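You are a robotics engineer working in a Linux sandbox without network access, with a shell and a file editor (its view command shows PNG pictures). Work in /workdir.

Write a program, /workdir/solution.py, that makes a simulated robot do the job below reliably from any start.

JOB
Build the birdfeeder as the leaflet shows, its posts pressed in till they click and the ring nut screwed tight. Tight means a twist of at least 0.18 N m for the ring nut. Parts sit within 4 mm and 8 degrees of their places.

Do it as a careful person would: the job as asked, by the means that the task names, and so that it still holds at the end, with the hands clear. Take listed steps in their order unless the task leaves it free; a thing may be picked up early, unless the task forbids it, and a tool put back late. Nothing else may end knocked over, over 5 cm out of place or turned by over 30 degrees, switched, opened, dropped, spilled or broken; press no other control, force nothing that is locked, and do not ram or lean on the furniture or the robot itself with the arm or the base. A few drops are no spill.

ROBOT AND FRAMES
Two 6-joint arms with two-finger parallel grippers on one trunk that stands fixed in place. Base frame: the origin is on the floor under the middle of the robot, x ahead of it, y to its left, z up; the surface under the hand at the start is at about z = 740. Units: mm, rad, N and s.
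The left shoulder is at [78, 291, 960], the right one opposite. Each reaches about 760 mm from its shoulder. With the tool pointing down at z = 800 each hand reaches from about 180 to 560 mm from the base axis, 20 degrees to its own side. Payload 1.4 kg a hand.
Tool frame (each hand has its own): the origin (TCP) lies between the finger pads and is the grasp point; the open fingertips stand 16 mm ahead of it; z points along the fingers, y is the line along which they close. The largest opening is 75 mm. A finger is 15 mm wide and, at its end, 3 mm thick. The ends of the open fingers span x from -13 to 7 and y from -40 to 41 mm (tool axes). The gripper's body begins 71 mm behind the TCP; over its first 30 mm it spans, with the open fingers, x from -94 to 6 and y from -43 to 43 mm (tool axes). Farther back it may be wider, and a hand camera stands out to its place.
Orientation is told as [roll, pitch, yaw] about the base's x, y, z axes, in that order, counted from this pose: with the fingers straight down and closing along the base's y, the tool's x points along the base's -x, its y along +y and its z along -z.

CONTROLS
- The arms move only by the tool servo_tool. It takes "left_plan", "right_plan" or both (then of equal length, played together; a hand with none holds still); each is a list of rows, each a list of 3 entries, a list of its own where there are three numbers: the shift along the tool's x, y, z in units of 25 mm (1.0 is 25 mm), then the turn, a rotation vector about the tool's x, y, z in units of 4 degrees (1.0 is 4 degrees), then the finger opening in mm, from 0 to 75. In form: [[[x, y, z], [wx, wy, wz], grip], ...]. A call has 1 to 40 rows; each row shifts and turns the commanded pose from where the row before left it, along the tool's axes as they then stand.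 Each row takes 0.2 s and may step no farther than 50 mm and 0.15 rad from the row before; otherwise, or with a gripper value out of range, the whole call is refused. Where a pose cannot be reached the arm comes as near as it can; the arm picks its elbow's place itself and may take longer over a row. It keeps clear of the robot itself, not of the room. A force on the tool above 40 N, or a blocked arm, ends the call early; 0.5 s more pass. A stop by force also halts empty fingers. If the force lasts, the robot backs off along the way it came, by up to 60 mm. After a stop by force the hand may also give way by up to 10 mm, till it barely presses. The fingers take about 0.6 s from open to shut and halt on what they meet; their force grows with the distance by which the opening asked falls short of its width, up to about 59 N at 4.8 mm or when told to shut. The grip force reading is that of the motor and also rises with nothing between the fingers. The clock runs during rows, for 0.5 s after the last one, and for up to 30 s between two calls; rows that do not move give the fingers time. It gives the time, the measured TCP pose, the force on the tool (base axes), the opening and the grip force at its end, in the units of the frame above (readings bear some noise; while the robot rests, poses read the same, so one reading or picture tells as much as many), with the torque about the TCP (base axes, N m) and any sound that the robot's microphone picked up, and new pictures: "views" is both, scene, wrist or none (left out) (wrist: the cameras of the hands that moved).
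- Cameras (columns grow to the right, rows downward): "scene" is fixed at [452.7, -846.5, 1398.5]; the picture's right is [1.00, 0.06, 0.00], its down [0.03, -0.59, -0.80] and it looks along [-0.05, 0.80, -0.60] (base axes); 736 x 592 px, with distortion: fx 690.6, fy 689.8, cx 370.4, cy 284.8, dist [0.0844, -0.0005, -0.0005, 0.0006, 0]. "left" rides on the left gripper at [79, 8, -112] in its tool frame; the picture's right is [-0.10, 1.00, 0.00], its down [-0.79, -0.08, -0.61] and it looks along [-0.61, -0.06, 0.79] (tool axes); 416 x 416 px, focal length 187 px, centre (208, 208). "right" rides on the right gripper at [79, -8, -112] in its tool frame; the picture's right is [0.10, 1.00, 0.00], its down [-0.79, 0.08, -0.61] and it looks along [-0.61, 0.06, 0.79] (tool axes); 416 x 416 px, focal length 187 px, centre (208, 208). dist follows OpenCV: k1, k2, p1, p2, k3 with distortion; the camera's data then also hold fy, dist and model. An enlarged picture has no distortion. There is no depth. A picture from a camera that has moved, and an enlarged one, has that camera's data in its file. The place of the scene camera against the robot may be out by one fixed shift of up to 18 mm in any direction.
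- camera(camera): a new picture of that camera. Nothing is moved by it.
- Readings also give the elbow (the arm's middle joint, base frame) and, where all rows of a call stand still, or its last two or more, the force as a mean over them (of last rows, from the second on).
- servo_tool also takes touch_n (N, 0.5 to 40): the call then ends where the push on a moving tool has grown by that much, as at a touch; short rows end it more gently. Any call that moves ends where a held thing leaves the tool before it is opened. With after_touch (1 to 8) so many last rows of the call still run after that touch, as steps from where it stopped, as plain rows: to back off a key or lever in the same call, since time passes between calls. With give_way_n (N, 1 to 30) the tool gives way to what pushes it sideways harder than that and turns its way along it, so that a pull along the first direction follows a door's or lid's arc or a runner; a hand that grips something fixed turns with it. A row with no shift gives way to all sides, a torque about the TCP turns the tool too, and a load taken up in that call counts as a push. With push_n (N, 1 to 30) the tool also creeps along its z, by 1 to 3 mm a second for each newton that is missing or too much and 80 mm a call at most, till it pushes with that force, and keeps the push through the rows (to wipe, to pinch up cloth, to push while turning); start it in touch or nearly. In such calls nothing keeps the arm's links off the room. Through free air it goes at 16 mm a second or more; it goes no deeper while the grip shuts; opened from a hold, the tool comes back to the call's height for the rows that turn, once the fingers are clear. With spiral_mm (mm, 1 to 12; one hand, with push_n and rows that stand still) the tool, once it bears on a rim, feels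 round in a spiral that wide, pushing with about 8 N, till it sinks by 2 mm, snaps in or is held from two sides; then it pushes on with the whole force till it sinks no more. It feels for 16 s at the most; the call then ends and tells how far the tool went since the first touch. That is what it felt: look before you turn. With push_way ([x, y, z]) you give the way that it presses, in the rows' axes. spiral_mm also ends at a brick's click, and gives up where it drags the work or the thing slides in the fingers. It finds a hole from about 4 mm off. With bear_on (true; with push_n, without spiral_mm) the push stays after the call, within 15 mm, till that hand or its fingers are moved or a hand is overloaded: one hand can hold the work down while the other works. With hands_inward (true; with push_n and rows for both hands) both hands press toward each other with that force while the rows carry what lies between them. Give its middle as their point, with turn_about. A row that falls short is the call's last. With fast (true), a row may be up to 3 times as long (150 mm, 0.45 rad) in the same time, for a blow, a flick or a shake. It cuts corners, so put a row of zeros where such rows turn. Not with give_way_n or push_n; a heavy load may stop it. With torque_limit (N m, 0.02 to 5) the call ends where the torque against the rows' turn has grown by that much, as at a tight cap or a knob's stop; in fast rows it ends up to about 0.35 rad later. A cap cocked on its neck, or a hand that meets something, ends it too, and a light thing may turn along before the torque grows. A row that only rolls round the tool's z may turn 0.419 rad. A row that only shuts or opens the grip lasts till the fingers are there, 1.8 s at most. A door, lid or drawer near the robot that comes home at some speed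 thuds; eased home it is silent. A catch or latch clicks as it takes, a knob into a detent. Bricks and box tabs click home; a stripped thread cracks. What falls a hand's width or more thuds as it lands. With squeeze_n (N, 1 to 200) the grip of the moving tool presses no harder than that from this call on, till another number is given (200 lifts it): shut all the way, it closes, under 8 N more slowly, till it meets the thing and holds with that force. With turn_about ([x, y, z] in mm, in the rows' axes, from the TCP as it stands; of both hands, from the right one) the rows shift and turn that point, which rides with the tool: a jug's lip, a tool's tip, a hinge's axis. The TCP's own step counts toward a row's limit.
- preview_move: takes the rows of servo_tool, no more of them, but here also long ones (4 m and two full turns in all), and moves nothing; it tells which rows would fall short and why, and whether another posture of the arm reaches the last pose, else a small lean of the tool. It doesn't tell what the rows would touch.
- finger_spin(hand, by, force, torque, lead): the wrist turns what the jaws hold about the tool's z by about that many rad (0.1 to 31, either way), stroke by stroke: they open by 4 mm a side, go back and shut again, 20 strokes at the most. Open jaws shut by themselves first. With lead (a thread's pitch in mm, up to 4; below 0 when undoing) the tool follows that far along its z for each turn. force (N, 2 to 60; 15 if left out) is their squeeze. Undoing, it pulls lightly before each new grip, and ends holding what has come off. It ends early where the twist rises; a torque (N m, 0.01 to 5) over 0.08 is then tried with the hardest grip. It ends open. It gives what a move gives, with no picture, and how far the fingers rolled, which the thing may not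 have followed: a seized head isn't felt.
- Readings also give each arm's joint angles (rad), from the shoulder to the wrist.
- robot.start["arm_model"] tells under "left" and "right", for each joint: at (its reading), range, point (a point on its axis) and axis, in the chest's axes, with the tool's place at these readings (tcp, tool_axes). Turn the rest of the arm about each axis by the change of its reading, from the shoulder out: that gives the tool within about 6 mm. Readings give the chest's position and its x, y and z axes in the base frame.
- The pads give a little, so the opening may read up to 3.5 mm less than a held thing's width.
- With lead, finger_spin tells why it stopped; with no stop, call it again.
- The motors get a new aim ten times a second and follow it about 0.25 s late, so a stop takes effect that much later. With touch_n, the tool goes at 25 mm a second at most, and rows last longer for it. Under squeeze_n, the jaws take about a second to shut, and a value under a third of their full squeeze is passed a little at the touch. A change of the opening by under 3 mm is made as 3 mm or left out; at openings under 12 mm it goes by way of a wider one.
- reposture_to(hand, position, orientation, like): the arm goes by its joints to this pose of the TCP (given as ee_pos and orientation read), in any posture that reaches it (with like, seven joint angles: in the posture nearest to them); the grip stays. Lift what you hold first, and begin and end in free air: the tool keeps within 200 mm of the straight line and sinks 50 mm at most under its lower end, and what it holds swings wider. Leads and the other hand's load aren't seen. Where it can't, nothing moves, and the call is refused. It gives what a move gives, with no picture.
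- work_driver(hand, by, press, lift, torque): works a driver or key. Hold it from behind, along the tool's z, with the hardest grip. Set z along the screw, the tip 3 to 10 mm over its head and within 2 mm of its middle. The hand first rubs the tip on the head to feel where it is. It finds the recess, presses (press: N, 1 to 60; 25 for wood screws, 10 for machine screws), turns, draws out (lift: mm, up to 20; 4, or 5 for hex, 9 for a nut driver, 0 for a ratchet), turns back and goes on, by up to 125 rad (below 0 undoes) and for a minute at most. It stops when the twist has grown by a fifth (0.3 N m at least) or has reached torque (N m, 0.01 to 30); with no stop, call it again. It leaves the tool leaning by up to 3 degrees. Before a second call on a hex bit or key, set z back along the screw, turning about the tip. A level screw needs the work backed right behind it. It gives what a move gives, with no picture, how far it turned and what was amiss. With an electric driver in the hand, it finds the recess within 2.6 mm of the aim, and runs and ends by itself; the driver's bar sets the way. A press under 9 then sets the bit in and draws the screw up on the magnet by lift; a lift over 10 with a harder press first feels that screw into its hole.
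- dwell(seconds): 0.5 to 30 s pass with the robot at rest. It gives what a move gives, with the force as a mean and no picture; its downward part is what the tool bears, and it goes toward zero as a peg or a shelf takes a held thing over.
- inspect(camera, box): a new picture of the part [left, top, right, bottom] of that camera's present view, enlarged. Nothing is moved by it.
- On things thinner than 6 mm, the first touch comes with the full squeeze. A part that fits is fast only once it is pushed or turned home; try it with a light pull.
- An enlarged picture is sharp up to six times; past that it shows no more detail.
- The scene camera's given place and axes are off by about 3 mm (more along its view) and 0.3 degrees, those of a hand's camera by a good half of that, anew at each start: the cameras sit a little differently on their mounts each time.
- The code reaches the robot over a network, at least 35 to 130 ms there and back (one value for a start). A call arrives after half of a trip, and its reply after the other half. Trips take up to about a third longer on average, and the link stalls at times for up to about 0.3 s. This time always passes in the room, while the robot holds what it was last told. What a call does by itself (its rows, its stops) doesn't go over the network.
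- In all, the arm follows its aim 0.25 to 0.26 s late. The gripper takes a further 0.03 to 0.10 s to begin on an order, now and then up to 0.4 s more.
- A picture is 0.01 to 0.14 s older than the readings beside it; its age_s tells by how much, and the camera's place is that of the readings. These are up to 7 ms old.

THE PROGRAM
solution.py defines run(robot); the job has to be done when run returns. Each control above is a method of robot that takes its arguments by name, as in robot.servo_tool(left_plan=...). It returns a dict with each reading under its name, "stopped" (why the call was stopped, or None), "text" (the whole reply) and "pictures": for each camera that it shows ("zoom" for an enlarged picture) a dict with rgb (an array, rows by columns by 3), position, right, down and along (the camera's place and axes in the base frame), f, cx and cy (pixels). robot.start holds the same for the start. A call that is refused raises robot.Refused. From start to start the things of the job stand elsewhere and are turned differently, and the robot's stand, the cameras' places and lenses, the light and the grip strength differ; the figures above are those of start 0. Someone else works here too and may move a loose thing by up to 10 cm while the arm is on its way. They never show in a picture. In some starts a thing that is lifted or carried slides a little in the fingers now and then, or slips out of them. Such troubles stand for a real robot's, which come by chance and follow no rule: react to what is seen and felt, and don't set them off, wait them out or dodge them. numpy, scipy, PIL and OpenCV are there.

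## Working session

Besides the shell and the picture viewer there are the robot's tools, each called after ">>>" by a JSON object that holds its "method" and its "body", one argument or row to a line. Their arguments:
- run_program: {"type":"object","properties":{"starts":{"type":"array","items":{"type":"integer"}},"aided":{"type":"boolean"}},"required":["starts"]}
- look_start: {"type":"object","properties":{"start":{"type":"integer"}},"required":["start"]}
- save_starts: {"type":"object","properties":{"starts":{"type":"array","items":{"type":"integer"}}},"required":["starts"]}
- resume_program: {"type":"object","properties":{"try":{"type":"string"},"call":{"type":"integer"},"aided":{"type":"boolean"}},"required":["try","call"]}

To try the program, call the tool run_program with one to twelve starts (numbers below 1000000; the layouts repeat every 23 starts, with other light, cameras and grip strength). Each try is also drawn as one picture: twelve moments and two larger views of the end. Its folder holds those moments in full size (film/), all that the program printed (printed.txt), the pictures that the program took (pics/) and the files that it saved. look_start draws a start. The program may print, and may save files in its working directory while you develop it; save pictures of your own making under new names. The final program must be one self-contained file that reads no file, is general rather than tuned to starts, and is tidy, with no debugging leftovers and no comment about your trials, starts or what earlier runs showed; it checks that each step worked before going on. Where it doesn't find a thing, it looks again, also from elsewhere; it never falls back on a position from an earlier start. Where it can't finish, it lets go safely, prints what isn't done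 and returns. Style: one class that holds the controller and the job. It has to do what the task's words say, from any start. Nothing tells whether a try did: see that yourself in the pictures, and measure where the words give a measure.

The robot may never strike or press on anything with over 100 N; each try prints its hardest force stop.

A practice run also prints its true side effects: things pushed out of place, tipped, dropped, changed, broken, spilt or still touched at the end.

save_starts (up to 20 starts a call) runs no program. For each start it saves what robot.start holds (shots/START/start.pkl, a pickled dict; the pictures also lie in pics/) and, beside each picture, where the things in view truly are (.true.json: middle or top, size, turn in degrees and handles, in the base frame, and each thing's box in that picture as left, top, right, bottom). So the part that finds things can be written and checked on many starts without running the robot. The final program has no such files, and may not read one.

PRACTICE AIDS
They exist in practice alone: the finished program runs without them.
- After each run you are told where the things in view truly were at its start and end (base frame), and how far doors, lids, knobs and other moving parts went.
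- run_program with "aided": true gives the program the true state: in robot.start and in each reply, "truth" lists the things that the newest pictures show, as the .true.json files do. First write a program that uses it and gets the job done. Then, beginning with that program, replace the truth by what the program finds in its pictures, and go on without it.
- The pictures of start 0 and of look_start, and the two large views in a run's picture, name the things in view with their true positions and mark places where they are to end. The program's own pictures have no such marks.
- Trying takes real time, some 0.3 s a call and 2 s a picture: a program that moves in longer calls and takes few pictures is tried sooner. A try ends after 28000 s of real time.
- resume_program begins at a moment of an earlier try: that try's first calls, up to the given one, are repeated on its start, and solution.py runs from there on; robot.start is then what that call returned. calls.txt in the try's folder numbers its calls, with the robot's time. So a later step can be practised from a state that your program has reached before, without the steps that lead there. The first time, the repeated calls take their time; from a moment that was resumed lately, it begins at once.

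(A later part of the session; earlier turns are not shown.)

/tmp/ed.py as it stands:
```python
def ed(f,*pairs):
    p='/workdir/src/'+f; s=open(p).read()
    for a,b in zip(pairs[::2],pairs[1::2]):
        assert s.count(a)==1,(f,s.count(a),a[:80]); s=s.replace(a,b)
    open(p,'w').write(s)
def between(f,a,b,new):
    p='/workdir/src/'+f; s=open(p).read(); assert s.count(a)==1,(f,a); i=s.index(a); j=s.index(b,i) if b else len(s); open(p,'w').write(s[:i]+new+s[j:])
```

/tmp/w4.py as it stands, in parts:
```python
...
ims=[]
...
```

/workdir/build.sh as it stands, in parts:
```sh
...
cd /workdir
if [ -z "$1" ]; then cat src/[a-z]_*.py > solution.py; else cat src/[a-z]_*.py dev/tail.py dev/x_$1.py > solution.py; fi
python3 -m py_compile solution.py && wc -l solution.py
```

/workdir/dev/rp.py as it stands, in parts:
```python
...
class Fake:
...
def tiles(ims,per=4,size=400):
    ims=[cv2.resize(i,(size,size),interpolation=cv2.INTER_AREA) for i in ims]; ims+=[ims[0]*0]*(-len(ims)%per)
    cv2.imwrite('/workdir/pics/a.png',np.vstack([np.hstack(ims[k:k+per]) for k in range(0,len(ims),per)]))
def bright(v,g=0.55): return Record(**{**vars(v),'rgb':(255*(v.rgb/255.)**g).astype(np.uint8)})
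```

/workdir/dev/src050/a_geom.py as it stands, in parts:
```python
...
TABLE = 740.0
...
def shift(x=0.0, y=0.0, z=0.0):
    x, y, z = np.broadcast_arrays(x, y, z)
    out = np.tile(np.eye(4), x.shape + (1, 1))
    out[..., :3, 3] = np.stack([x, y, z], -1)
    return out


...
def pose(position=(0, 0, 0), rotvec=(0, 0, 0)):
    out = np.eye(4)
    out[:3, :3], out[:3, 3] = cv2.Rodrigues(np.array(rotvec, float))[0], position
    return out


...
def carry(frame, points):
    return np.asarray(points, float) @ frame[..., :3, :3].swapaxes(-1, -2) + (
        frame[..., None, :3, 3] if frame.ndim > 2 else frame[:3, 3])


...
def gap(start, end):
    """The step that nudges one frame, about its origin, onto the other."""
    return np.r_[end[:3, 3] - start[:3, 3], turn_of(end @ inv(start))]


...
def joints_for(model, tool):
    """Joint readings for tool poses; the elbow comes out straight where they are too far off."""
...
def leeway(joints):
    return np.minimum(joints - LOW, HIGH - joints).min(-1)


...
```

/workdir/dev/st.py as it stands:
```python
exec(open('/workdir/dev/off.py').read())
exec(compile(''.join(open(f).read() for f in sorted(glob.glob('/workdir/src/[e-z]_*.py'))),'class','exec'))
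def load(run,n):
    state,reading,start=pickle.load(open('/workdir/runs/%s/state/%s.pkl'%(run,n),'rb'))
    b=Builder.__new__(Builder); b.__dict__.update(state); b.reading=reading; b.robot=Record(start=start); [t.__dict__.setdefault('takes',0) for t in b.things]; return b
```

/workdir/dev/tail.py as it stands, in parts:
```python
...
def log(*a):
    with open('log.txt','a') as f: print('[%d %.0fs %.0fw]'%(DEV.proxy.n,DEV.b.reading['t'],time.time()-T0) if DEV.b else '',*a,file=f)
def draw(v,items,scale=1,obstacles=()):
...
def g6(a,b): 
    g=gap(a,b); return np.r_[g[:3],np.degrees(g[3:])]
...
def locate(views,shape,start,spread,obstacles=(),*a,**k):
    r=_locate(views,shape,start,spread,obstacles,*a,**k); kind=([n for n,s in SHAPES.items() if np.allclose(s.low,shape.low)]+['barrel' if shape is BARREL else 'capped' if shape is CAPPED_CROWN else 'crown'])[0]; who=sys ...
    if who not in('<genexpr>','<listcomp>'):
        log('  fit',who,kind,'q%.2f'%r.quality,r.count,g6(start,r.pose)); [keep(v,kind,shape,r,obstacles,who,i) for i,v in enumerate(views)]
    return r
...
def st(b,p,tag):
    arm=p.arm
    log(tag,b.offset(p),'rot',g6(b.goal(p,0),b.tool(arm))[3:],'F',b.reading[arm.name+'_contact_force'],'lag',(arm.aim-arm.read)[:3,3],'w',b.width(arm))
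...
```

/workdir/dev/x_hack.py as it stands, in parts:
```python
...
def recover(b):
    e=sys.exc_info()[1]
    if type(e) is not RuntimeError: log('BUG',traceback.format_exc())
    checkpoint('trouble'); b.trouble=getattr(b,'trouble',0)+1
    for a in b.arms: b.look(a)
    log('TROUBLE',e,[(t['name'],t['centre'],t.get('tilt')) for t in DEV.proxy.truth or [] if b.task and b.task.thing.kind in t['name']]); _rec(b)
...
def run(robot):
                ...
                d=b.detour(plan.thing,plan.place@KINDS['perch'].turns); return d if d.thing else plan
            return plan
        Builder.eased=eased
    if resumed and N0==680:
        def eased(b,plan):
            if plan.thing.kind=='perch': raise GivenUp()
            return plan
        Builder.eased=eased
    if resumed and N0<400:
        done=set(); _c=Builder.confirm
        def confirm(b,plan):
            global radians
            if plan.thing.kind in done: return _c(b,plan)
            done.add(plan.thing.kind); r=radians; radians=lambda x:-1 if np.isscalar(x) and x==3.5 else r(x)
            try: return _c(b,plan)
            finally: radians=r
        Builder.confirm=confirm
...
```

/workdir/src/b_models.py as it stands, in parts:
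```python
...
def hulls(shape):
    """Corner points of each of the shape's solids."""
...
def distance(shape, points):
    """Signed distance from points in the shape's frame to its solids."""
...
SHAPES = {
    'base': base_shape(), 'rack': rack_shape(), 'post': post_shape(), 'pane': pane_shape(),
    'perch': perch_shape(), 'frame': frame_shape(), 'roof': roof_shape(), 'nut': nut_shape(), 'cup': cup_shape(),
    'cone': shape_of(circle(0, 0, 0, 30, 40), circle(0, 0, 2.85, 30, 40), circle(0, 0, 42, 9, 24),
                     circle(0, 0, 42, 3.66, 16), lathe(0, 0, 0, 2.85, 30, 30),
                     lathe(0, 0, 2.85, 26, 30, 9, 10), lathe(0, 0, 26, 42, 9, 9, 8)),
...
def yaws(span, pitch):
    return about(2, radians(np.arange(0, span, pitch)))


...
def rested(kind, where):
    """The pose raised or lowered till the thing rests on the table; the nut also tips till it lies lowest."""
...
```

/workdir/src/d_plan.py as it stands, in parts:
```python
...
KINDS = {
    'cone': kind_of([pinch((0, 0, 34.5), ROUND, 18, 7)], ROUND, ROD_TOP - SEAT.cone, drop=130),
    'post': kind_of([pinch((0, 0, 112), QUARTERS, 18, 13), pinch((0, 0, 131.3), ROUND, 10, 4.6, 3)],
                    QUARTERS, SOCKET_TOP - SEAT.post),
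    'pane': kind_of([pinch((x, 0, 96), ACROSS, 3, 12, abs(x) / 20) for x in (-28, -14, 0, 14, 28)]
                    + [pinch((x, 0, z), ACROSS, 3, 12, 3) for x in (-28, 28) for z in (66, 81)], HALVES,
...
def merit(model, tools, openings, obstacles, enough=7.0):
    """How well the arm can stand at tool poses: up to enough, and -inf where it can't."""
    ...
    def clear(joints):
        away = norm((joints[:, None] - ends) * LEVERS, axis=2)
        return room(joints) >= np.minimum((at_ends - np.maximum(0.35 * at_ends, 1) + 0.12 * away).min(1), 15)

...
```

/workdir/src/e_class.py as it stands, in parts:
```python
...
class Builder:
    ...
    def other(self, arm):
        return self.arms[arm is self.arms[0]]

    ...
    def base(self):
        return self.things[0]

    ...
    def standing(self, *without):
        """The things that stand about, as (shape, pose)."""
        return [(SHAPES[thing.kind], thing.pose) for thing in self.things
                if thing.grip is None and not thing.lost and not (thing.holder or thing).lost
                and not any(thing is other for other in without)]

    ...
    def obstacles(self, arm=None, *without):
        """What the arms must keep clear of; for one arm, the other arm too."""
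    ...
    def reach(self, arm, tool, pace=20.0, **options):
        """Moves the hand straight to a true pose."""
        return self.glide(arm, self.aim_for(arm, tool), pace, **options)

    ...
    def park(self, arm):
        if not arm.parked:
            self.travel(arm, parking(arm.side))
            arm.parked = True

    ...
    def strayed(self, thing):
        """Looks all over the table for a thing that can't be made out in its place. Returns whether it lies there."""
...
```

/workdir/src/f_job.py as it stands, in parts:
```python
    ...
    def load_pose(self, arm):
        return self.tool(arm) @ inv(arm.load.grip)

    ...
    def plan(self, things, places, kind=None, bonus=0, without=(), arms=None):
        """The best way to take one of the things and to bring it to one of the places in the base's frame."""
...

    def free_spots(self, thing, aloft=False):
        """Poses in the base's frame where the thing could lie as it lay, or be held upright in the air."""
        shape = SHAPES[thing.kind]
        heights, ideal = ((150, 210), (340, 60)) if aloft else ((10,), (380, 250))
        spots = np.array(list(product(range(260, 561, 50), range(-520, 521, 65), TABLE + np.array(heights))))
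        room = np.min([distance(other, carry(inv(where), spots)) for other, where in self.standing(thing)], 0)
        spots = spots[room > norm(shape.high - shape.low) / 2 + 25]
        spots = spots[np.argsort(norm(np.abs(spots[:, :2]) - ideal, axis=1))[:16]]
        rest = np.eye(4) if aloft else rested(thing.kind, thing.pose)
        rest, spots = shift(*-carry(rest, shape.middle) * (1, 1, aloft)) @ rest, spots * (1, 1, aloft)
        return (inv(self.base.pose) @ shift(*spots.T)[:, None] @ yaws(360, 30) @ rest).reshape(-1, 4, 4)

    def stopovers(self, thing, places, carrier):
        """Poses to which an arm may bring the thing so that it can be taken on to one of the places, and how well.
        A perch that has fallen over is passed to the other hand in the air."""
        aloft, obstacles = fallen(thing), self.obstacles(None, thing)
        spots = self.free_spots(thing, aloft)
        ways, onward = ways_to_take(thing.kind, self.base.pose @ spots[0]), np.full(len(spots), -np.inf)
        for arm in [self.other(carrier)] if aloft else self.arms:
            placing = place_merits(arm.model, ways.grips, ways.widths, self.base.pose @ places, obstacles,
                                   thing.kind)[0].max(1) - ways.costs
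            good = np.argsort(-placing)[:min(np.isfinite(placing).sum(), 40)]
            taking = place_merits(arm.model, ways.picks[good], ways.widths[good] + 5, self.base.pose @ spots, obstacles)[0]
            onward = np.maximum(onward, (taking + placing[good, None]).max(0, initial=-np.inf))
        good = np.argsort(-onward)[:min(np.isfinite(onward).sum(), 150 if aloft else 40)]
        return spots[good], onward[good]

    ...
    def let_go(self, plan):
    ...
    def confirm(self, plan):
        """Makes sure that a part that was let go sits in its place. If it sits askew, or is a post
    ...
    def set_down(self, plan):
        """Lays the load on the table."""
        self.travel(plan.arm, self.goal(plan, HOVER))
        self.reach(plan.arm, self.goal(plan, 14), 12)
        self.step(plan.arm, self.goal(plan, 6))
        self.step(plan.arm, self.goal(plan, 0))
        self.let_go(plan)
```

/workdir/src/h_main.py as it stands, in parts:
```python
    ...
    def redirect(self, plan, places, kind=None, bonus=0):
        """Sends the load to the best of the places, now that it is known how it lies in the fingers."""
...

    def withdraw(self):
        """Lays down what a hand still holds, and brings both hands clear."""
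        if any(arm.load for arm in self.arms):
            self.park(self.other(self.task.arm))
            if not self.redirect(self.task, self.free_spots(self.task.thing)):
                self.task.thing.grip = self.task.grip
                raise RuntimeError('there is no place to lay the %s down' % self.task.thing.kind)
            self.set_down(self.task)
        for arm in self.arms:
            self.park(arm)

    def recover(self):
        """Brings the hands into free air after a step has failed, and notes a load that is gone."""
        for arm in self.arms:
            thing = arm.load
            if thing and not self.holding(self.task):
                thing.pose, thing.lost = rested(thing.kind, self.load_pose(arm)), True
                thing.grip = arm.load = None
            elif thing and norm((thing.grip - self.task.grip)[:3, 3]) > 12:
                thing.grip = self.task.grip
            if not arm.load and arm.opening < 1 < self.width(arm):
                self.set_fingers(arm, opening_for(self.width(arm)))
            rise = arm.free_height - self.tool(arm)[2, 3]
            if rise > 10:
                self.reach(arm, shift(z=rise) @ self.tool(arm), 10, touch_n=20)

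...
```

```bash
cd /workdir && python3 - <<'EOF'
s=open('dev/tail.py').read()
s=s.replace("    if who not in('<genexpr>','<listcomp>'):","    if sys._getframe(2).f_code.co_name=='confirm' and who=='<genexpr>': who='confirm'\n    if who not in('<genexpr>','<listcomp>'):")
open('dev/tail.py','w').write(s)
EOF
cat > /tmp/t5.py <<'EOF'
exec(open('/workdir/dev/rp.py').read())
b=load('050_start29',680); fs=sorted(glob.glob('/workdir/runs/056_start29/pics/*.png'))[:6]; print([f.split('/')[-1] for f in fs])
L=open('/workdir/runs/056_start29/log.txt').read().split('\n')[:8]; print('\n'.join(l[:150] for l in L))
f=Fake.__new__(Fake); f.start=b.robot.start; f.moves={m['n']:m for m in pickle.load(open('/workdir/runs/056_start29/moves.pkl','rb'))}
calls=[l.split() for l in open('/workdir/runs/056_start29/calls.txt') if l.split()[0].isdigit()]
pc=[int(c[0]) for c in calls if c[3] in('inspect','camera') and int(c[0])>680]
fs=sorted((x for x in glob.glob('/workdir/runs/056_start29/pics/*.png') if not x.split('/')[-1].startswith('000')),key=lambda x:int(x.split('/')[-1].split('_')[0]))
f.pics=dict(zip(pc,fs[-len(pc):])); f.n=680; b.robot=f; b.task.eye=None; ims=[]
_l=locate
def locate(v,sh,st,*a):
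    r=_l(v,sh,st,*a); print(f.n,'q%.2f/%d'%(r.quality,r.count),g6(st,r.pose).round(1)); ims.append(draw(bright(v[0],.7),[(sh,r.pose)],2)); return r
b.confirm(b.task); tiles(ims)
EOF
python3 /tmp/t5.py
```

```text
['739_right.png', '740_zoom.png', '743_zoom.png', '744_zoom.png', '746_zoom.png', '749_zoom.png']
[680 1070s 0w] resumed 050_start29 680 1070.3 [array([-0.2, -0.1, -0.3]), array([ 0. ,  0.1, -0.1])]
[680 1070s 0w] confirm 
[684 1078s 9w]   fit fit_feeder base q0.83 524 [-1.11 -0.75  0.08 -0.05  0.22 -0.12]
[685 1078s 11w]   -> None
[685 1078s 11w] install cup
[685 1078s 11w] search ['base', 'rack', 'cup'] 
[685 1078s 11w] plan   cup
[685 1078s 11w]   no plan
681 q0.64/44 [ 1.7 -0.1  2.1 -0.8  0.3 -0. ]
681 q0.86/61 [ 0.7 -2.3  1.3 -6.8  1.9 -0. ]
684 q0.83/524 [-1.1 -0.8  0.1 -0.   0.2 -0.1]
685 q0.62/45 [ 0.9 -0.9  1.4 -0.5  0.2  0. ]
685 q0.63/46 [-0.9 -0.3  2.3 -1.3  3.3 -0. ]
```

```bash
cd /workdir && cat > /tmp/e4.py <<'EOF'
exec(open('/workdir/dev/ed.py').read())
between('f_job.py',"            if found.quality > 0.6 and found.count >= 15:\n                near","    def set_down",'''            found.home = (thing.kind != 'post' and norm(found.pivot - carry(thing.pose, shape.middle)) < 6
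                          and norm(gap(thing.pose, found.pose)[3:]) < radians(3.5))
            if found.quality > 0.6 and found.count >= 15:
                if found.home and found.quality > 0.73:
                    return
                sights.append(found)
        best = max(sights, key=lambda sight: sight.quality, default=None)
        if not best and self.strayed(thing):
            raise RuntimeError('the %s did not stay in its place' % thing.kind)
        if best and not best.home and thing.takes < 5:
            thing.pose, thing.holder = best.pose, None
            if self.plan([thing], plan.place @ KINDS[thing.kind].turns, thing.kind).thing:
                raise RuntimeError('the %s does not sit well' % thing.kind)
            thing.pose, thing.holder = self.base.pose @ plan.place, self.base
        if not best or not best.home:
            self.flaws.append('a %s may not sit well in its place' % thing.kind)

''')
EOF
python3 /tmp/e4.py; ./build.sh hack; sed -n '/def confirm/,/def set_down/p' src/f_job.py
```

```text
2302 solution.py
    def confirm(self, plan):
        """Makes sure that a part that was let go sits in its place. If it sits askew, or is a post
        that hasn't clicked, it is noted as loose, to be taken again."""
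        thing, sights = plan.thing, []
        shape = BARREL if thing.kind == 'nut' else SHAPES[thing.kind]
        for view in self.glances(plan, shape):
            tight, wide = (locate([view], shape, thing.pose, spread, self.standing(thing), shape.middle, slide)
                           for spread, slide in (((2, 2, 2, 1, 1, 1), 3), ((8, 8, 8, 8, 8, 8), 15)))
            found = wide if worth(wide) > 1.3 * worth(tight) else tight
            found.home = (thing.kind != 'post' and norm(found.pivot - carry(thing.pose, shape.middle)) < 6
                          and norm(gap(thing.pose, found.pose)[3:]) < radians(3.5))
            if found.quality > 0.6 and found.count >= 15:
                if found.home and found.quality > 0.73:
                    return
                sights.append(found)
        best = max(sights, key=lambda sight: sight.quality, default=None)
        if not best and self.strayed(thing):
            raise RuntimeError('the %s did not stay in its place' % thing.kind)
        if best and not best.home and thing.takes < 5:
            thing.pose, thing.holder = best.pose, None
            if self.plan([thing], plan.place @ KINDS[thing.kind].turns, thing.kind).thing:
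                raise RuntimeError('the %s does not sit well' % thing.kind)
            thing.pose, thing.holder = self.base.pose @ plan.place, self.base
        if not best or not best.home:
            self.flaws.append('a %s may not sit well in its place' % thing.kind)

    def set_down(self, plan):
```

>>> {"method": "resume_program", "body": {
  "try": "050_start29",
  "call": 680
}}

```text
start 29: the program ran to its end; ended at 1222 s after 93 calls; force stops 0; side effects: none; picture: runs/057_start29/film.png
truly, at the start (base frame, mm): birdfeeder base middle [479.0, -10.0, 851.0], turned 91.0 degrees; seed cone middle [426.0, 209.0, 761.0], turned -15.0 degrees; amber pane middle [473.0, -233.0, 798.0], turned -90.0 degrees; bird perch middle [630.0, -496.0, 761.0], turned 118.0 degrees; amber pane middle [473.0, -357.0, 798.0], turned -90.0 degrees; bird perch middle [264.0, -448.0, 761.0], turned -13.0 degrees; amber pane middle [421.0, -233.0, 798.0], turned -90.0 degrees; bird perch middle [658.0, -347.0, 761.0], turned -81.0 degrees; amber pane middle [421.0, -357.0, 798.0], turned -90.0 degrees; bird perch middle [492.0, -507.0, 761.0], turned -121.0 degrees; jelly cup middle [554.0, 166.0, 753.0], turned -107.0 degrees; jelly cup middle [244.0, 68.0, 753.0], turned -40.0 degrees; top frame middle [333.0, 448.0, 746.0], turned -90.0 degrees; birdfeeder roof middle [589.0, 342.0, 773.0], turned -164.0 degrees; roof washer middle [330.0, 144.0, 742.0], turned -100.0 degrees; corner post middle [530.0, -190.0, 812.0], turned -90.0 degrees
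truly, at the end (base frame, mm): birdfeeder base middle [482.0, -11.0, 851.0], turned 91.0 degrees; seed cone middle [482.0, -10.0, 769.0], turned 15.0 degrees; amber pane middle [437.0, -11.0, 818.0], turned -89.0 degrees; bird perch middle [630.0, -496.0, 761.0], turned 118.0 degrees; amber pane middle [483.0, -56.0, 818.0], turned 1.0 degrees; bird perch middle [264.0, -448.0, 761.0], turned -13.0 degrees; amber pane middle [528.0, -10.0, 818.0], turned -89.0 degrees; bird perch middle [658.0, -347.0, 761.0], turned -81.0 degrees; amber pane middle [482.0, 34.0, 818.0], turned 1.0 degrees; bird perch middle [492.0, -507.0, 761.0], turned -121.0 degrees; jelly cup middle [563.0, -90.0, 761.0], turned 119.0 degrees; jelly cup middle [561.0, 70.0, 761.0], turned -18.0 degrees; top frame middle [333.0, 448.0, 746.0], turned -90.0 degrees; birdfeeder roof middle [589.0, 342.0, 773.0], turned -164.0 degrees; roof washer middle [330.0, 144.0, 742.0], turned -100.0 degrees; corner post middle [438.0, -56.0, 816.0], turned -89.0 degrees
Not done: 4 of the parts "perch" not put in; 1 of the parts "frame" not put in; 1 of the parts "roof" not put in; 1 of the parts "washer" not put in; 1 of the parts "nut" not put in; the ring nut is not screwed tight.
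```

>>> {"method": "resume_program", "body": {
  "try": "050_start27",
  "call": 144
}}

```text
start 27: the program ran to its end; ended at 1469 s after 704 calls; force stops 0; side effects: birds post is still touched; birds pane is still touched; picture: runs/058_start27/film.png
truly, at the start (base frame, mm): birdfeeder base middle [453.0, 140.0, 851.0], turned -83.0 degrees; seed cone middle [557.0, 351.0, 761.0], turned -43.0 degrees; amber pane middle [423.0, -83.0, 798.0], turned -90.0 degrees; bird perch middle [211.0, -45.0, 761.0], turned -50.0 degrees; amber pane middle [423.0, -207.0, 798.0], turned -90.0 degrees; bird perch middle [207.0, -197.0, 761.0], turned 93.0 degrees; amber pane middle [371.0, -83.0, 798.0], turned -90.0 degrees; bird perch middle [259.0, 170.0, 761.0], turned -116.0 degrees; amber pane middle [371.0, -207.0, 798.0], turned -90.0 degrees; bird perch middle [335.0, -327.0, 761.0], turned -20.0 degrees; jelly cup middle [187.0, 223.0, 753.0], turned -131.0 degrees; jelly cup middle [233.0, 65.0, 753.0], turned -65.0 degrees; top frame middle [332.0, 550.0, 746.0], turned -47.0 degrees; birdfeeder roof middle [571.0, 543.0, 773.0], turned -156.0 degrees; roof washer middle [358.0, 323.0, 742.0], turned 63.0 degrees; corner post middle [480.0, -40.0, 812.0], turned -90.0 degrees
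truly, at the end (base frame, mm): birdfeeder base middle [437.0, 69.0, 977.0], turned 4.0 degrees; seed cone middle [430.0, 80.0, 896.0], turned 99.0 degrees; bird perch middle [211.0, -45.0, 761.0], turned -50.0 degrees; amber pane middle [423.0, -207.0, 798.0], turned -90.0 degrees; bird perch middle [207.0, -197.0, 761.0], turned 93.0 degrees; amber pane middle [431.0, 118.0, 951.0], turned 5.0 degrees; bird perch middle [259.0, 170.0, 761.0], turned -116.0 degrees; amber pane middle [371.0, -207.0, 798.0], turned -90.0 degrees; bird perch middle [335.0, -327.0, 761.0], turned -20.0 degrees; jelly cup middle [187.0, 223.0, 753.0], turned -131.0 degrees; jelly cup middle [233.0, 65.0, 753.0], turned -65.0 degrees; top frame middle [332.0, 550.0, 746.0], turned -47.0 degrees; birdfeeder roof middle [571.0, 543.0, 773.0], turned -156.0 degrees; roof washer middle [358.0, 323.0, 742.0], turned 63.0 degrees; corner post middle [386.0, 115.0, 952.0], turned -86.0 degrees; corner post middle [392.0, 26.0, 940.0], turned -86.0 degrees
Setback: the cone does not sit well.
Setback: the pane does not sit well.
Setback: the base was not where it had been.
Setback: the base was not where it had been.
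Setback: the base was not where it had been.
Setback: the base was not where it had been.
Setback: the base was not where it had been.
Setback: the base was not where it had been.
Setback: there is no place to lay the pane down.
Setback: there is no place to lay the pane down.
Setback: there is no place to lay the pane down.
Setback: there is no place to lay the pane down.
Setback: there is no place to lay the pane down.
Setback: there is no place to lay the pane down.
Setback: there is no place to lay the pane down.
Not done: 4 of the parts "pane" not put in; 2 of the parts "cup" not put in; 4 of the parts "perch" not put in; 1 of the parts "frame" not put in; 1 of the parts "roof" not put in; 1 of the parts "washer" not put in; 1 of the parts "nut" not put in; the ring nut is not screwed tight; the hands are not drawn back.
```

```bash
cd /workdir && awk '/install pane/{p=1} p' runs/058_start27/log.txt | sed -n '/confirm RAISED/,$p' | cut -c1-210 | head -34; grep "confirm\|RAISED" runs/057_start29/log.txt | cut -c1-120 | head -20
```

```text
[431 678s 937w] confirm RAISED the pane does not sit well
[431 678s 937w] install RAISED the pane does not sit well
[431 678s 937w] CHECKPOINT trouble
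[433 678s 938w] TROUBLE the pane does not sit well []
[433 678s 938w] install pane
[433 678s 938w] search ['base', 'rack', 'pane'] 
[433 678s 938w] plan   pane
[433 678s 938w]   plan left v8.4 [497.56 150.28] -83/54/0 -> [ 0. 45.] -82/54/0 rel 12.818181818181813 grip [ 3.8  -0.   98.93]
[433 678s 938w] plan   pane
[433 678s 938w]   plan left v8.2 [497.56 150.28] -83/54/0 -> [-45.   0.] 7/54/0 rel 12.818181818181813 grip [ 3.8  -0.   98.93]
[433 678s 938w] plan   pane
[433 678s 939w]   plan left v9.6 [497.56 150.28] -83/54/0 -> [ -0. -45.] -82/54/0 rel 12.818181818181813 grip [ 3.8  -0.   98.93]
[433 678s 939w] plan   pane
[433 678s 939w]   plan left v8.1 [497.56 150.28] -83/54/0 -> [45. -0.] 7/54/0 rel 12.818181818181813 grip [ 3.8  -0.   98.93]
[433 678s 939w] take 
[434 684s 943w] grasp 
[436 688s 948w]   fit measure pane q0.80 12 [ 0.3  -0.08  0.14 -0.16  0.16 -0.81]
[439 690s 951w]   fit measure pane q0.24 4 [ 9.91  1.13 -0.06 -0.34 -2.22 -1.72]
[443 694s 957w]   held 2.5 [-0.7  0.  -0.8  0.   0.  -0. ]
[444 695s 961w]     glide<take [-7.3  -0.66  9.19] rot [ 1.1  -0.   -0.08] F [-0.6, -0.1, -6.1] lag [-0.27 -4.7   9.1 ] w 2.5
[445 697s 968w]     glide<reach [ -9.05   3.99 164.08] rot [ 1.47 -0.53 -0.14] F [-8.1, -0.2, -8.0] lag [-1.83 -4.98  6.69] w 2.5
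[445 697s 968w] line_up 
[445 697s 968w] line_up 
[446 699s 972w]     glide<travel [-17.25   6.96 157.95] rot [ 3.24 -0.79  0.02] F [1.4, 0.0, -3.6] lag [-1.4 -5.5  6.1] w 2.5
[448 700s 978w]   fit fit_feeder base q0.26 118 [ -2.6  -12.68  -1.71   0.19   0.14  -0.87]
[448 700s 978w] line_up RAISED the base was not where it had been
[448 700s 978w] line_up RAISED the base was not where it had been
[448 700s 978w] install RAISED the base was not where it had been
[448 700s 978w] CHECKPOINT trouble
[450 700s 981w] TROUBLE the base was not where it had been []
[450 700s 981w] install pane
[450 700s 981w] find_base right
[452 705s 1002w]   fit find_base base q0.36 404 [  9.74 117.36   1.07   0.21  -0.57  -1.49]
[453 712s 1019w]     glide<travel [-21.53   7.95 127.42] rot [ 4.53 -0.58  0.67] F [-1.5, -0.5, -5.3] lag [-1.4 -6.4  4.8] w 2.5
[680 1070s 0w] confirm 
[681 1070s 1w]   fit confirm cup q0.64 44 [ 1.7  -0.05  2.12 -0.8   0.28 -0.  ]
[681 1070s 2w]   fit confirm cup q0.86 61 [ 0.72 -2.23  1.29 -6.78  1.85 -0.03]
[685 1078s 10w]   fit confirm cup q0.58 42 [ 0.95 -0.9   1.44 -0.36  0.15  0.  ]
[685 1078s 11w]   fit confirm cup q0.63 46 [-0.98  0.34  2.98 -1.09  2.96 -0.01]
[689 1089s 22w]   fit confirm cup q0.64 23 [ 0.13  0.34  0.25 -0.01  0.11 -0.  ]
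[689 1089s 22w]   fit confirm cup q0.89 34 [ 0.29 -1.49  0.85 -6.11  1.8  -0.01]
[689 1089s 22w] confirm RAISED the cup does not sit well
[720 1129s 85w] confirm 
[721 1129s 86w]   fit confirm cup q0.92 54 [ 1.13  0.83  0.33  0.03 -0.08  0.  ]
[721 1129s 86w]   fit confirm cup q0.92 54 [ 1.15  1.04  0.4   0.08 -0.1   0.  ]
[770 1212s 204w] confirm 
[771 1212s 205w]   fit confirm cup q0.91 52 [ 0.01  1.05  1.07 -0.    0.05  0.  ]
[771 1212s 205w]   fit confirm cup q0.91 52 [0.   1.16 1.06 0.06 0.06 0.01]
```

```bash
cd /workdir && cat > /tmp/t6.py <<'EOF'
exec(open('/workdir/dev/st.py').read())
n=max(int(f.split('/')[-1][:-4]) for f in glob.glob('/workdir/runs/058_start27/state/*.pkl'))
b=load('058_start27',n); p=b.task; sp=b.free_spots(p.thing); print(n,len(sp),b.base.pose[:3,3],p.thing.grip[:3,3],[(t.kind,t.lost) for t in b.things if t.lost])
W=b.base.pose@sp; print(np.unique(W[:,:3,3].round(),axis=0)[:16].tolist())
tools=W@p.thing.grip; q=joints_for(p.arm.model,tools); print(p.arm.name,(leeway(q)>0.09).sum())
v=merit(p.arm.model,tools,10,b.obstacles()); print(np.isfinite(v).sum())
EOF
python3 /tmp/t6.py; tail -32 runs/058_start27/log.txt | cut -c1-150 | head -12
```

```text
846 192 [453.34 143.49 738.95] [ 3.8  -0.   98.93] []
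[[260.0, -520.0, 740.0], [260.0, -455.0, 740.0], [310.0, -520.0, 740.0], [310.0, -455.0, 740.0], [360.0, -520.0, 740.0], [360.0, -455.0, 740.0], [410.0, -520.0, 740.0], [410.0, -455.0, 740.0], [460.0, -520.0, 740.0], [460.0, -455.0, 740.0], [460.0, -390.0, 740.0], [510.0, -520.0, 740.0], [510.0, -455.0, 740.0], [510.0, -390.0, 740.0], [560.0, -455.0, 740.0], [560.0, -390.0, 740.0]]
left 0
0
[838 1468s 4096w] TROUBLE there is no place to lay the pane down []
[838 1468s 4096w] withdraw
[838 1468s 4096w] redirect  
[838 1468s 4096w]   -> False
[838 1468s 4096w] withdraw RAISED there is no place to lay the pane down
[838 1468s 4096w] CHECKPOINT trouble
[840 1468s 4098w] TROUBLE there is no place to lay the pane down []
[840 1468s 4098w] withdraw
[840 1468s 4098w] redirect  
[840 1468s 4098w]   -> False
[840 1468s 4098w] withdraw RAISED there is no place to lay the pane down
[840 1468s 4098w] CHECKPOINT trouble
```

```bash
cd /workdir && cat > /tmp/e5.py <<'EOF'
exec(open('/workdir/dev/ed.py').read())
ed('f_job.py',"if best and not best.home and thing.takes < 5:","if best and not best.home and thing.takes < 5 and not KINDS[thing.kind].drop:")
between('f_job.py',"    def free_spots(self","    def stopovers",'''    def free_spots(self, thing, aloft=False):
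        """Poses in the base's frame where the thing could lie as it lay, or be held upright in the air."""
        shape, rest = SHAPES[thing.kind], np.eye(4) if aloft else rested(thing.kind, thing.pose)
        rest = shift(*-carry(rest, shape.middle) * (1, 1, aloft)) @ rest
        heights, ideal = ((150, 210), (340, 60)) if aloft else ((10,), (380, 250))
        spots = np.array(list(product(range(260, 561, 50), range(-520, 521, 65), TABLE + np.array(heights))))
        room = np.min([distance(other, carry(inv(where), spots)) for other, where in self.standing(thing)], 0)
        spots = spots[room > norm(carry(rest, np.vstack(hulls(shape)))[:, :2], axis=1).max() + 32]
        spots = spots[np.argsort(norm(np.abs(spots[:, :2]) - ideal, axis=1))[:16]] * (1, 1, aloft)
        return (inv(self.base.pose) @ shift(*spots.T)[:, None] @ yaws(360, 30) @ rest).reshape(-1, 4, 4)

''')
between('h_main.py',"    def withdraw(self):","    def recover(self",'''    def withdraw(self):
        """Lays down what a hand still holds, if need be right below it, and brings both hands clear."""
        plan = self.task
        if any(arm.load for arm in self.arms):
            if self.failures < 3 and self.redirect(plan, self.free_spots(plan.thing)):
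                self.park(self.other(plan.arm))
                self.set_down(plan)
            else:
                self.reach(plan.arm, rested(plan.thing.kind, self.load_pose(plan.arm)) @ plan.thing.grip, 6, touch_n=10)
                plan.place, plan.relay = inv(self.base.pose) @ self.load_pose(plan.arm), True
                self.let_go(plan)
        for arm in self.arms:
            self.park(arm)

''')
EOF
python3 /tmp/e5.py; sed -i "s/if plan.thing.kind in done: return/if plan.thing.kind in done or plan.thing.kind in('cone','pane'): return/; s/resumed and N0<400/resumed and N0<500/" dev/x_hack.py; ./build.sh hack; grep "CHECKPOINT placed pane" runs/050_start27/log.txt | tail -1;  grep "CHECKPOINT placed pane" runs/050_start33/log.txt | tail -1
```

```text
2304 solution.py
[494 752s 1260w] CHECKPOINT placed pane
[498 730s 1171w] CHECKPOINT placed pane
```

>>> {"method": "resume_program", "body": {
  "try": "050_start27",
  "call": 494
}}

```text
start 27: the program ran to its end; ended at 2845 s after 1021 calls; force stops 2, the hardest at 56 N; side effects: none; picture: runs/059_start27/film.png
truly, at the start (base frame, mm): birdfeeder base middle [453.0, 140.0, 851.0], turned -83.0 degrees; seed cone middle [557.0, 351.0, 761.0], turned -43.0 degrees; amber pane middle [423.0, -83.0, 798.0], turned -90.0 degrees; bird perch middle [211.0, -45.0, 761.0], turned -50.0 degrees; amber pane middle [423.0, -207.0, 798.0], turned -90.0 degrees; bird perch middle [207.0, -197.0, 761.0], turned 93.0 degrees; amber pane middle [371.0, -83.0, 798.0], turned -90.0 degrees; bird perch middle [259.0, 170.0, 761.0], turned -116.0 degrees; amber pane middle [371.0, -207.0, 798.0], turned -90.0 degrees; bird perch middle [335.0, -327.0, 761.0], turned -20.0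 degrees; jelly cup middle [187.0, 223.0, 753.0], turned -131.0 degrees; jelly cup middle [233.0, 65.0, 753.0], turned -65.0 degrees; top frame middle [332.0, 550.0, 746.0], turned -47.0 degrees; birdfeeder roof middle [571.0, 543.0, 773.0], turned -156.0 degrees; roof washer middle [358.0, 323.0, 742.0], turned 63.0 degrees; corner post middle [480.0, -40.0, 812.0], turned -90.0 degrees
truly, at the end (base frame, mm): birdfeeder base middle [432.0, 196.0, 851.0], turned -96.0 degrees; amber pane middle [436.0, 240.0, 818.0], turned -6.0 degrees; bird perch middle [443.0, 303.0, 769.0], turned -6.0 degrees; amber pane middle [387.0, 200.0, 818.0], turned -96.0 degrees; bird perch middle [327.0, 209.0, 785.0], turned 85.0 degrees; bird perch middle [538.0, 185.0, 769.0], turned -96.0 degrees; bird perch middle [421.0, 90.0, 769.0], turned -6.0 degrees; jelly cup middle [360.0, 282.0, 761.0], turned -90.0 degrees; jelly cup middle [344.0, 125.0, 761.0], turned -85.0 degrees; birdfeeder roof middle [432.0, 196.0, 913.0], turned 87.0 degrees; roof washer middle [359.0, 334.0, 742.0], turned 66.0 degrees; corner post middle [481.0, 236.0, 816.0], turned 174.0 degrees; corner post middle [391.0, 245.0, 816.0], turned 175.0 degrees; corner post middle [382.0, 156.0, 816.0], turned -95.0 degrees; ring nut middle [229.0, 364.0, 747.0], turned 112.0 degrees; parts holder middle [375.0, -145.0, 749.0], turned -90.0 degrees
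Setback: the cup does not sit well.
Setback: the cup does not sit well.
Setback: the right hand met something.
Setback: the right hand met something.
Setback: the perch does not sit well.
Setback: the right arm was stopped on its way.
Setback: the base was not where it had been.
Setback: the base was not where it had been.
Setback: the base was not where it had been.
Setback: the perch was not where it had been.
Setback: the right arm was stopped on its way.
Setback: the base was not where it had been.
Setback: the frame does not sit well.
Setback: the roof did not come up with the hand.
Setback: the roof does not sit well.
Setback: the washer cannot be brought to its place.
Setback: the washer cannot be brought to its place.
Setback: the washer cannot be brought to its place.
Setback: the washer cannot be brought to its place.
Setback: the washer cannot be brought to its place.
Setback: the washer cannot be brought to its place.
Setback: the washer cannot be brought to its place.
Not done: a perch may not sit well in its place; 1 of the parts "washer" not put in; 1 of the parts "nut" not put in; the ring nut is not screwed tight.
```

```bash
cd /workdir && grep "install\|RAISED\|set_down \|left the tool\|END\|BUG" runs/059_start27/log.txt | grep -v "step<\|install RAISED" | cut -c1-110 | head -50
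```

```text
[494 752s 715w] install cup
[538 812s 823w] confirm RAISED the cup does not sit well
[540 812s 825w] install cup
[585 872s 939w] confirm RAISED the cup does not sit well
[587 872s 941w] install cup
[622 932s 1077w] enter RAISED the right hand met something
[624 932s 1079w] install cup
[673 1025s 1315w] enter RAISED the right hand met something
[676 1027s 1318w] install cup
[703 1076s 1428w] install cup
[734 1119s 1504w] install perch
[773 1184s 1626w] confirm RAISED the perch does not sit well
[775 1184s 1628w] install perch
[808 1224s 1703w] install perch
[841 1271s 1790w] install perch
[883 1314s 1878w] install perch
[896 1330s 1902w]    reply {'stopped': 'stopped in row 8 (right hand): the held thing left the tool; the comma
[896 1333s 1902w] line_up RAISED the right arm was stopped on its way
[896 1333s 1902w] line_up RAISED the right arm was stopped on its way
[898 1333s 1904w] install perch
[916 1363s 1945w] line_up RAISED the base was not where it had been
[916 1363s 1945w] line_up RAISED the base was not where it had been
[918 1363s 1950w] install perch
[1010 1700s 2641w] line_up RAISED the base was not where it had been
[1010 1700s 2641w] line_up RAISED the base was not where it had been
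[1012 1700s 2646w] install perch
[1116 2036s 3328w] line_up RAISED the base was not where it had been
[1116 2036s 3328w] line_up RAISED the base was not where it had been
[1118 2036s 3334w] install perch
[1214 2376s 4038w] set_down 
[1221 2388s 4052w] install perch
[1229 2400s 4069w] grasp RAISED the perch was not where it had been
[1229 2400s 4069w] take RAISED the perch was not where it had been
[1232 2403s 4072w] install perch
[1245 2415s 4092w]    reply {'stopped': 'stopped in row 6 (right hand): the held thing left the tool; the comm
[1245 2417s 4092w] hand_over RAISED the right arm was stopped on its way
[1247 2417s 4094w] install perch
[1275 2452s 4150w] install perch
[1278 2461s 4166w] line_up RAISED the base was not where it had been
[1278 2461s 4166w] line_up RAISED the base was not where it had been
[1280 2461s 4168w] install perch
[1332 2594s 4439w] install frame
[1374 2660s 4535w] confirm RAISED the frame does not sit well
[1376 2660s 4537w] install frame
[1407 2703s 4621w] install roof
[1419 2720s 4644w]    reply {'stopped': 'stopped in row 2 (left hand): the held thing left the tool; the comma
[1419 2721s 4644w] take RAISED the roof did not come up with the hand
[1421 2721s 4645w] install roof
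[1465 2779s 4782w] confirm RAISED the roof does not sit well
[1467 2779s 4784w] install roof
```

```bash
cd /workdir && awk -F'[][ ]' '$2>=538 && $2<=625' runs/059_start27/log.txt | grep -v "measure_load\|line_up\|CHECK\|fit fit_feeder\|search" | cut -c1-200 | head -70
```

```text
[538 812s 822w]   fit confirm cup q0.87 60 [-1.06 -0.5   0.12  0.08 -0.13  0.  ]
[538 812s 822w]   fit confirm cup q0.87 60 [-1.22 -0.23  0.36  0.17 -0.13  0.  ]
[538 812s 822w] plan   cup
[538 812s 823w]   plan left v4.5 [384.75  55.63] 38/35/0 -> [ 79. -79.] 38/34/0 rel 0.0 grip [-0.02 -4.93 36.13]
[538 812s 823w] confirm RAISED the cup does not sit well
[538 812s 823w] install RAISED the cup does not sit well
[540 812s 825w] TROUBLE the cup does not sit well []
[540 812s 825w] install cup
[540 812s 825w] plan   cup
[540 812s 826w]   plan left v5.4 [384.75  55.63] -6/54/0 -> [-79. -79.] -38/55/0 rel 0.0 grip [-4.3  -4.27 33.91]
[540 812s 826w] plan   cup
[540 812s 827w]   plan left v6.3 [384.75  55.63] 38/35/0 -> [ 79. -79.] 51/34/0 rel 0.0 grip [-0.02 -4.93 36.13]
[540 812s 827w] take 
[540 812s 827w] grasp 
[542 818s 833w]   fit measure cup q0.96 66 [ 0.07 -2.02  0.48 -0.06 -0.03  0.  ]
[545 820s 835w]   fit measure cup q0.91 53 [-0.23 -0.1   0.08 -0.1   0.12 -0.  ]
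[548 824s 842w]   held 37.4 [-0.61  0.   -0.97  0.   -0.    0.  ]
[549 826s 846w]     glide<take [ 0.25 -1.19 15.44] rot [  0.49  -0.14 -13.21] F [0.3, -0.8, -1.2] lag [0.26 0.41 1.58] w 37.4
[550 827s 847w]     glide<reach [ 1.09  0.01 63.72] rot [  0.54  -0.1  -13.25] F [0.5, -0.6, -2.7] lag [-0.74  0.72  1.88] w 37.4
[552 829s 852w] watch  
[554 833s 859w]   eye [  80.13 -305.05  217.25] 67/37/0
[556 833s 874w]   seen None [-6.41  8.23 31.35] rot [-0.26 -0.31 -0.6 ] F [-2.8, 2.8, 0.4] lag [-1.91 -0.53 -1.02] w 37.4
[559 840s 882w]   seen None [-1.06 -0.21 26.18] rot [-0.04 -0.01  0.46] F [-2.1, 3.0, -0.1] lag [-1.49 -1.24 -1.94] w 37.4
[559 840s 882w]   offset [-1.06 -0.21 26.18]
[559 840s 882w] enter 
[560 842s 884w]     step<enter [ 1.6  -0.44 17.3 ] rot [-0.11  0.37  0.13] F [0.7, -1.9, 0.1] lag [-1.51  0.34 -1.4 ] w 37.4
[562 842s 888w]   seen None [ 0.73 -0.59 17.97] rot [-0.01  0.11  0.27] F [0.7, -1.9, 0.1] lag [-1.66  0.23 -1.4 ] w 37.4
[563 844s 891w]     step<enter [ 1.1  -0.23 16.85] rot [-0.06  0.19  0.3 ] F [-0.1, -0.2, 0.7] lag [-1.8   1.18 -0.33] w 37.4
[565 844s 895w]   seen None [ 1.74 -0.04 17.29] rot [-0.14  0.09  0.19] F [-0.1, -0.2, 0.7] lag [-2.05  0.81 -1.06] w 37.4
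[566 847s 898w]     step<enter [-0.63 -1.17 18.14] rot [-0.14  0.28  0.29] F [-0.5, -0.9, 1.8] lag [-1.   -0.09 -1.41] w 37.4
[568 847s 901w]   seen None [-0.21 -1.82 18.81] rot [-0.04  0.27  0.06] F [-0.5, -0.9, 1.8] lag [-1.22 -0.6  -1.88] w 37.4
[569 849s 905w]     step<enter [ 1.07 -1.86 17.95] rot [-0.08  0.17 -0.25] F [0.0, 0.5, 2.2] lag [ 0.1   0.58 -1.72] w 37.4
[571 849s 908w]   seen None [ 0.06 -0.8  18.48] rot [-0.07 -0.11 -0.18] F [0.0, 0.5, 2.2] lag [-0.25  0.28 -2.3 ] w 37.4
[572 852s 912w]     glide<enter [-2.09  1.41  2.01] rot [ 0.87 -0.26 -0.2 ] F [-0.9, 0.6, 3.2] lag [-2.   -1.32 -3.2 ] w 35.6
[572 852s 912w]   -> None
[572 852s 912w] let_go 
[575 855s 915w]   -> None
[575 855s 915w] confirm 
[576 855s 916w]   fit confirm cup q0.29 19 [1.16 1.43 1.13 0.12 0.3  0.  ]
[576 855s 917w]   fit confirm cup q0.86 54 [ -1.38  -2.19   4.95 -13.82   7.89   0.01]
[577 855s 918w]   fit confirm cup q0.24 15 [ 0.84 -0.43 -0.27  0.06  0.    0.  ]
[577 855s 919w]   fit confirm cup q0.89 56 [ -2.67  -3.03   3.83 -13.84   8.27   0.  ]
[581 864s 929w]   fit confirm cup q0.41 28 [ 1.22 -1.19  0.7   0.1  -0.08  0.  ]
[581 864s 929w]   fit confirm cup q0.88 70 [ -2.39  -3.15   4.29 -13.51   8.12  -0.02]
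[585 872s 938w]   fit confirm cup q0.37 26 [-0.58  0.59  0.33 -0.21 -0.22 -0.  ]
[585 872s 939w]   fit confirm cup q0.89 59 [ -1.81  -2.04   3.08 -13.56   7.8    0.02]
[585 872s 939w] plan   cup
[585 872s 939w]   plan right v7.9 [383.06  55.04] 46/35/0 -> [ 79. -79.] 61/50/3 rel 0.0 grip [-1.28 -7.6  34.42]
[585 872s 939w] confirm RAISED the cup does not sit well
[585 872s 939w] install RAISED the cup does not sit well
[587 872s 941w] TROUBLE the cup does not sit well []
[587 872s 941w] install cup
[587 872s 941w] plan   cup
[587 872s 942w]   plan left v12.3 [383.06  55.04] 46/35/0 -> [-79. -79.] 8/50/3 rel 0.0 grip [-1.28 -7.6  34.42]
[587 872s 942w] plan   cup
[587 872s 942w]   plan right v8.2 [383.06  55.04] 46/35/0 -> [ 79. -79.] 68/50/3 rel 0.0 grip [-1.28 -7.6  34.42]
[587 872s 942w] take 
[587 872s 942w] grasp 
[589 877s 945w]   fit measure cup q0.90 57 [-0.12 -1.76  1.69 -0.4   0.29 -0.03]
[592 879s 948w]   fit measure cup q0.92 54 [ 0.75 -1.27 -0.27  0.03  0.14 -0.06]
[596 884s 955w]   held 35.6 [-0.39  0.   -0.07 -0.    0.    0.  ]
[597 885s 958w]     glide<take [ 5.56 -1.24 19.19] rot [-15.61   5.66 -21.5 ] F [-0.3, 0.4, -2.5] lag [-0.65  0.07  2.18] w 35.6
[598 886s 960w]     glide<reach [ 4.52 -0.33 67.32] rot [-15.59   5.64 -21.5 ] F [0.8, -0.3, -2.7] lag [-1.21 -0.96  2.69] w 35.6
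[600 890s 967w] watch  
[602 893s 972w]   eye [-260.28   67.14  183.35] 22/37/0
[604 893s 988w]   seen None [-1.63 -0.64 35.75] rot [0.25 2.22 0.23] F [-1.8, -1.7, 0.8] lag [ 0.01  0.44 -0.47] w 35.6
[607 901s 1010w]   seen None [-5.3   1.94 22.13] rot [-5.76  4.62  0.03] F [1.7, 0.8, 0.5] lag [-0.99  0.52 -1.22] w 35.6
[607 901s 1010w]   offset [-5.3   1.94 22.13]
[607 901s 1010w] enter 
[608 907s 1011w]     glide<step [ 1.95 -0.65 22.3 ] rot [-0.58  0.03 -0.18] F [2.6, 2.8, -2.5] lag [-0.69  2.04  2.65] w 35.6
```

```bash
cd /workdir && awk -F'[][ ]' '$2>=609 && $2<=705' runs/059_start27/log.txt | grep "seen\|RAISED\|reply\|glide<enter\|fit confirm\|redirect\|  ->" | cut -c1-175 | awk 'NR<9 || /RAISED|reply|glide|confirm/' | head -40; echo; grep -h "glide<enter" runs/050_start*/log.txt runs/05[1-8]_start*/log.txt | awk '$NF>33 && $NF<41' | sed 's/.*enter //' | cut -c1-24 | tr '\n' ' '
```

```text
[611 908s 1028w]   seen None [ 4.89 -3.1  21.24] rot [ 3.33 -1.72  0.01] F [0.4, 0.3, 1.6] lag [-1.3   0.43 -0.84] w 35.6
[614 915s 1047w]   seen None [-4.45  1.75 14.2 ] rot [-3.49  1.8   0.11] F [0.3, -0.1, 1.3] lag [ 0.22 -0.08 -0.7 ] w 35.6
[617 921s 1059w]   seen None [ 1.57 -0.32 20.69] rot [-4.99  1.41  0.05] F [0.9, 1.0, 2.2] lag [-1.5   0.1  -0.92] w 35.6
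[620 926s 1072w]   seen None [-2.19  1.05 16.68] rot [-7.66  3.25  0.01] F [-0.7, 0.3, 1.3] lag [-1.74  0.12 -1.03] w 35.6
[622 931s 1077w]    reply {'stopped': 'stopped in row 4 (right hand): the force on the tool passed its limit at 56 N (the readings are from after the stop); the commanded pose
[622 932s 1077w] enter RAISED the right hand met something
[622 932s 1077w] install RAISED the right hand met something
[626 935s 1084w]   -> None
[661 1002s 1260w]     glide<enter [-1.37  0.94  3.76] rot [-2.31  5.24  0.33] F [-1.1, -0.6, 1.6] lag [ 1.26 -0.31 -3.53] w 35.6
[668 1015s 1291w]     glide<enter [-2.27  1.72  5.33] rot [-2.1   3.21  0.02] F [-1.2, -1.8, 3.8] lag [-0.18 -1.41 -5.32] w 35.6
[673 1023s 1315w]    reply {'stopped': 'stopped in row 4 (right hand): the force on the tool passed its limit at 51 N (the readings are from after the stop); the commanded pos
[673 1025s 1315w] enter RAISED the right hand met something
[673 1025s 1315w] install RAISED the right hand met something
[699 1072s 1421w]     glide<enter [-0.22 -1.35  2.34] rot [-1.04 -0.11  0.22] F [-1.9, -2.0, 4.7] lag [ 1.77  1.15 -2.83] w 35.6
[703 1076s 1428w]   fit confirm cup q0.94 51 [-1.1   0.63  0.34  0.02  0.02  0.  ]
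[703 1076s 1428w]   fit confirm cup q0.94 51 [-1.1   0.71  0.33  0.06  0.02  0.  ]

[-1.12  0.86  0.17] rot  [-1.2  -0.6  -0.73] rot  [ 0.97 -1.22  3.11] rot  [-0.32  1.52  3.94] rot  [-1.19  1.1   2.09] rot  [ 0.75 -1.21  0.93] rot  [ 1.92 -0.59  1.61] rot  [0.86 1.36 0.86] rot [ 0 [ 0.76 -0.5   1.  ] rot  [ 1.16 -1.23  0.91] rot  [0.91 2.35 1.5 ] rot [-0 [0.02 2.5  1.6 ] rot [ 0 [-1.7  -1.29  2.1 ] rot  [-0.52 -0.53  1.35] rot  [ 2.06 -0.23  2.58] rot  [-0.32 -0.47  1.51] rot  [-0.58  0.98  0.06] rot  [ 0.53  0.66 -0.4 ] rot  [-1.05  0.51  3.15] rot  [-0.88 -0.7  -0.69] rot  [ 0.2  -0.    0.46] rot  [-0.4   1.25  1.93] rot  [-0.23 -0.83  0.22] rot  [0.54 1.41 2.24] rot [-0 [-1.83  0.34  1.96] rot  [-0.92  0.62  0.67] rot  [-0.47 -2.15  2.04] rot  [-2.06 -0.46  0.37] rot  
```

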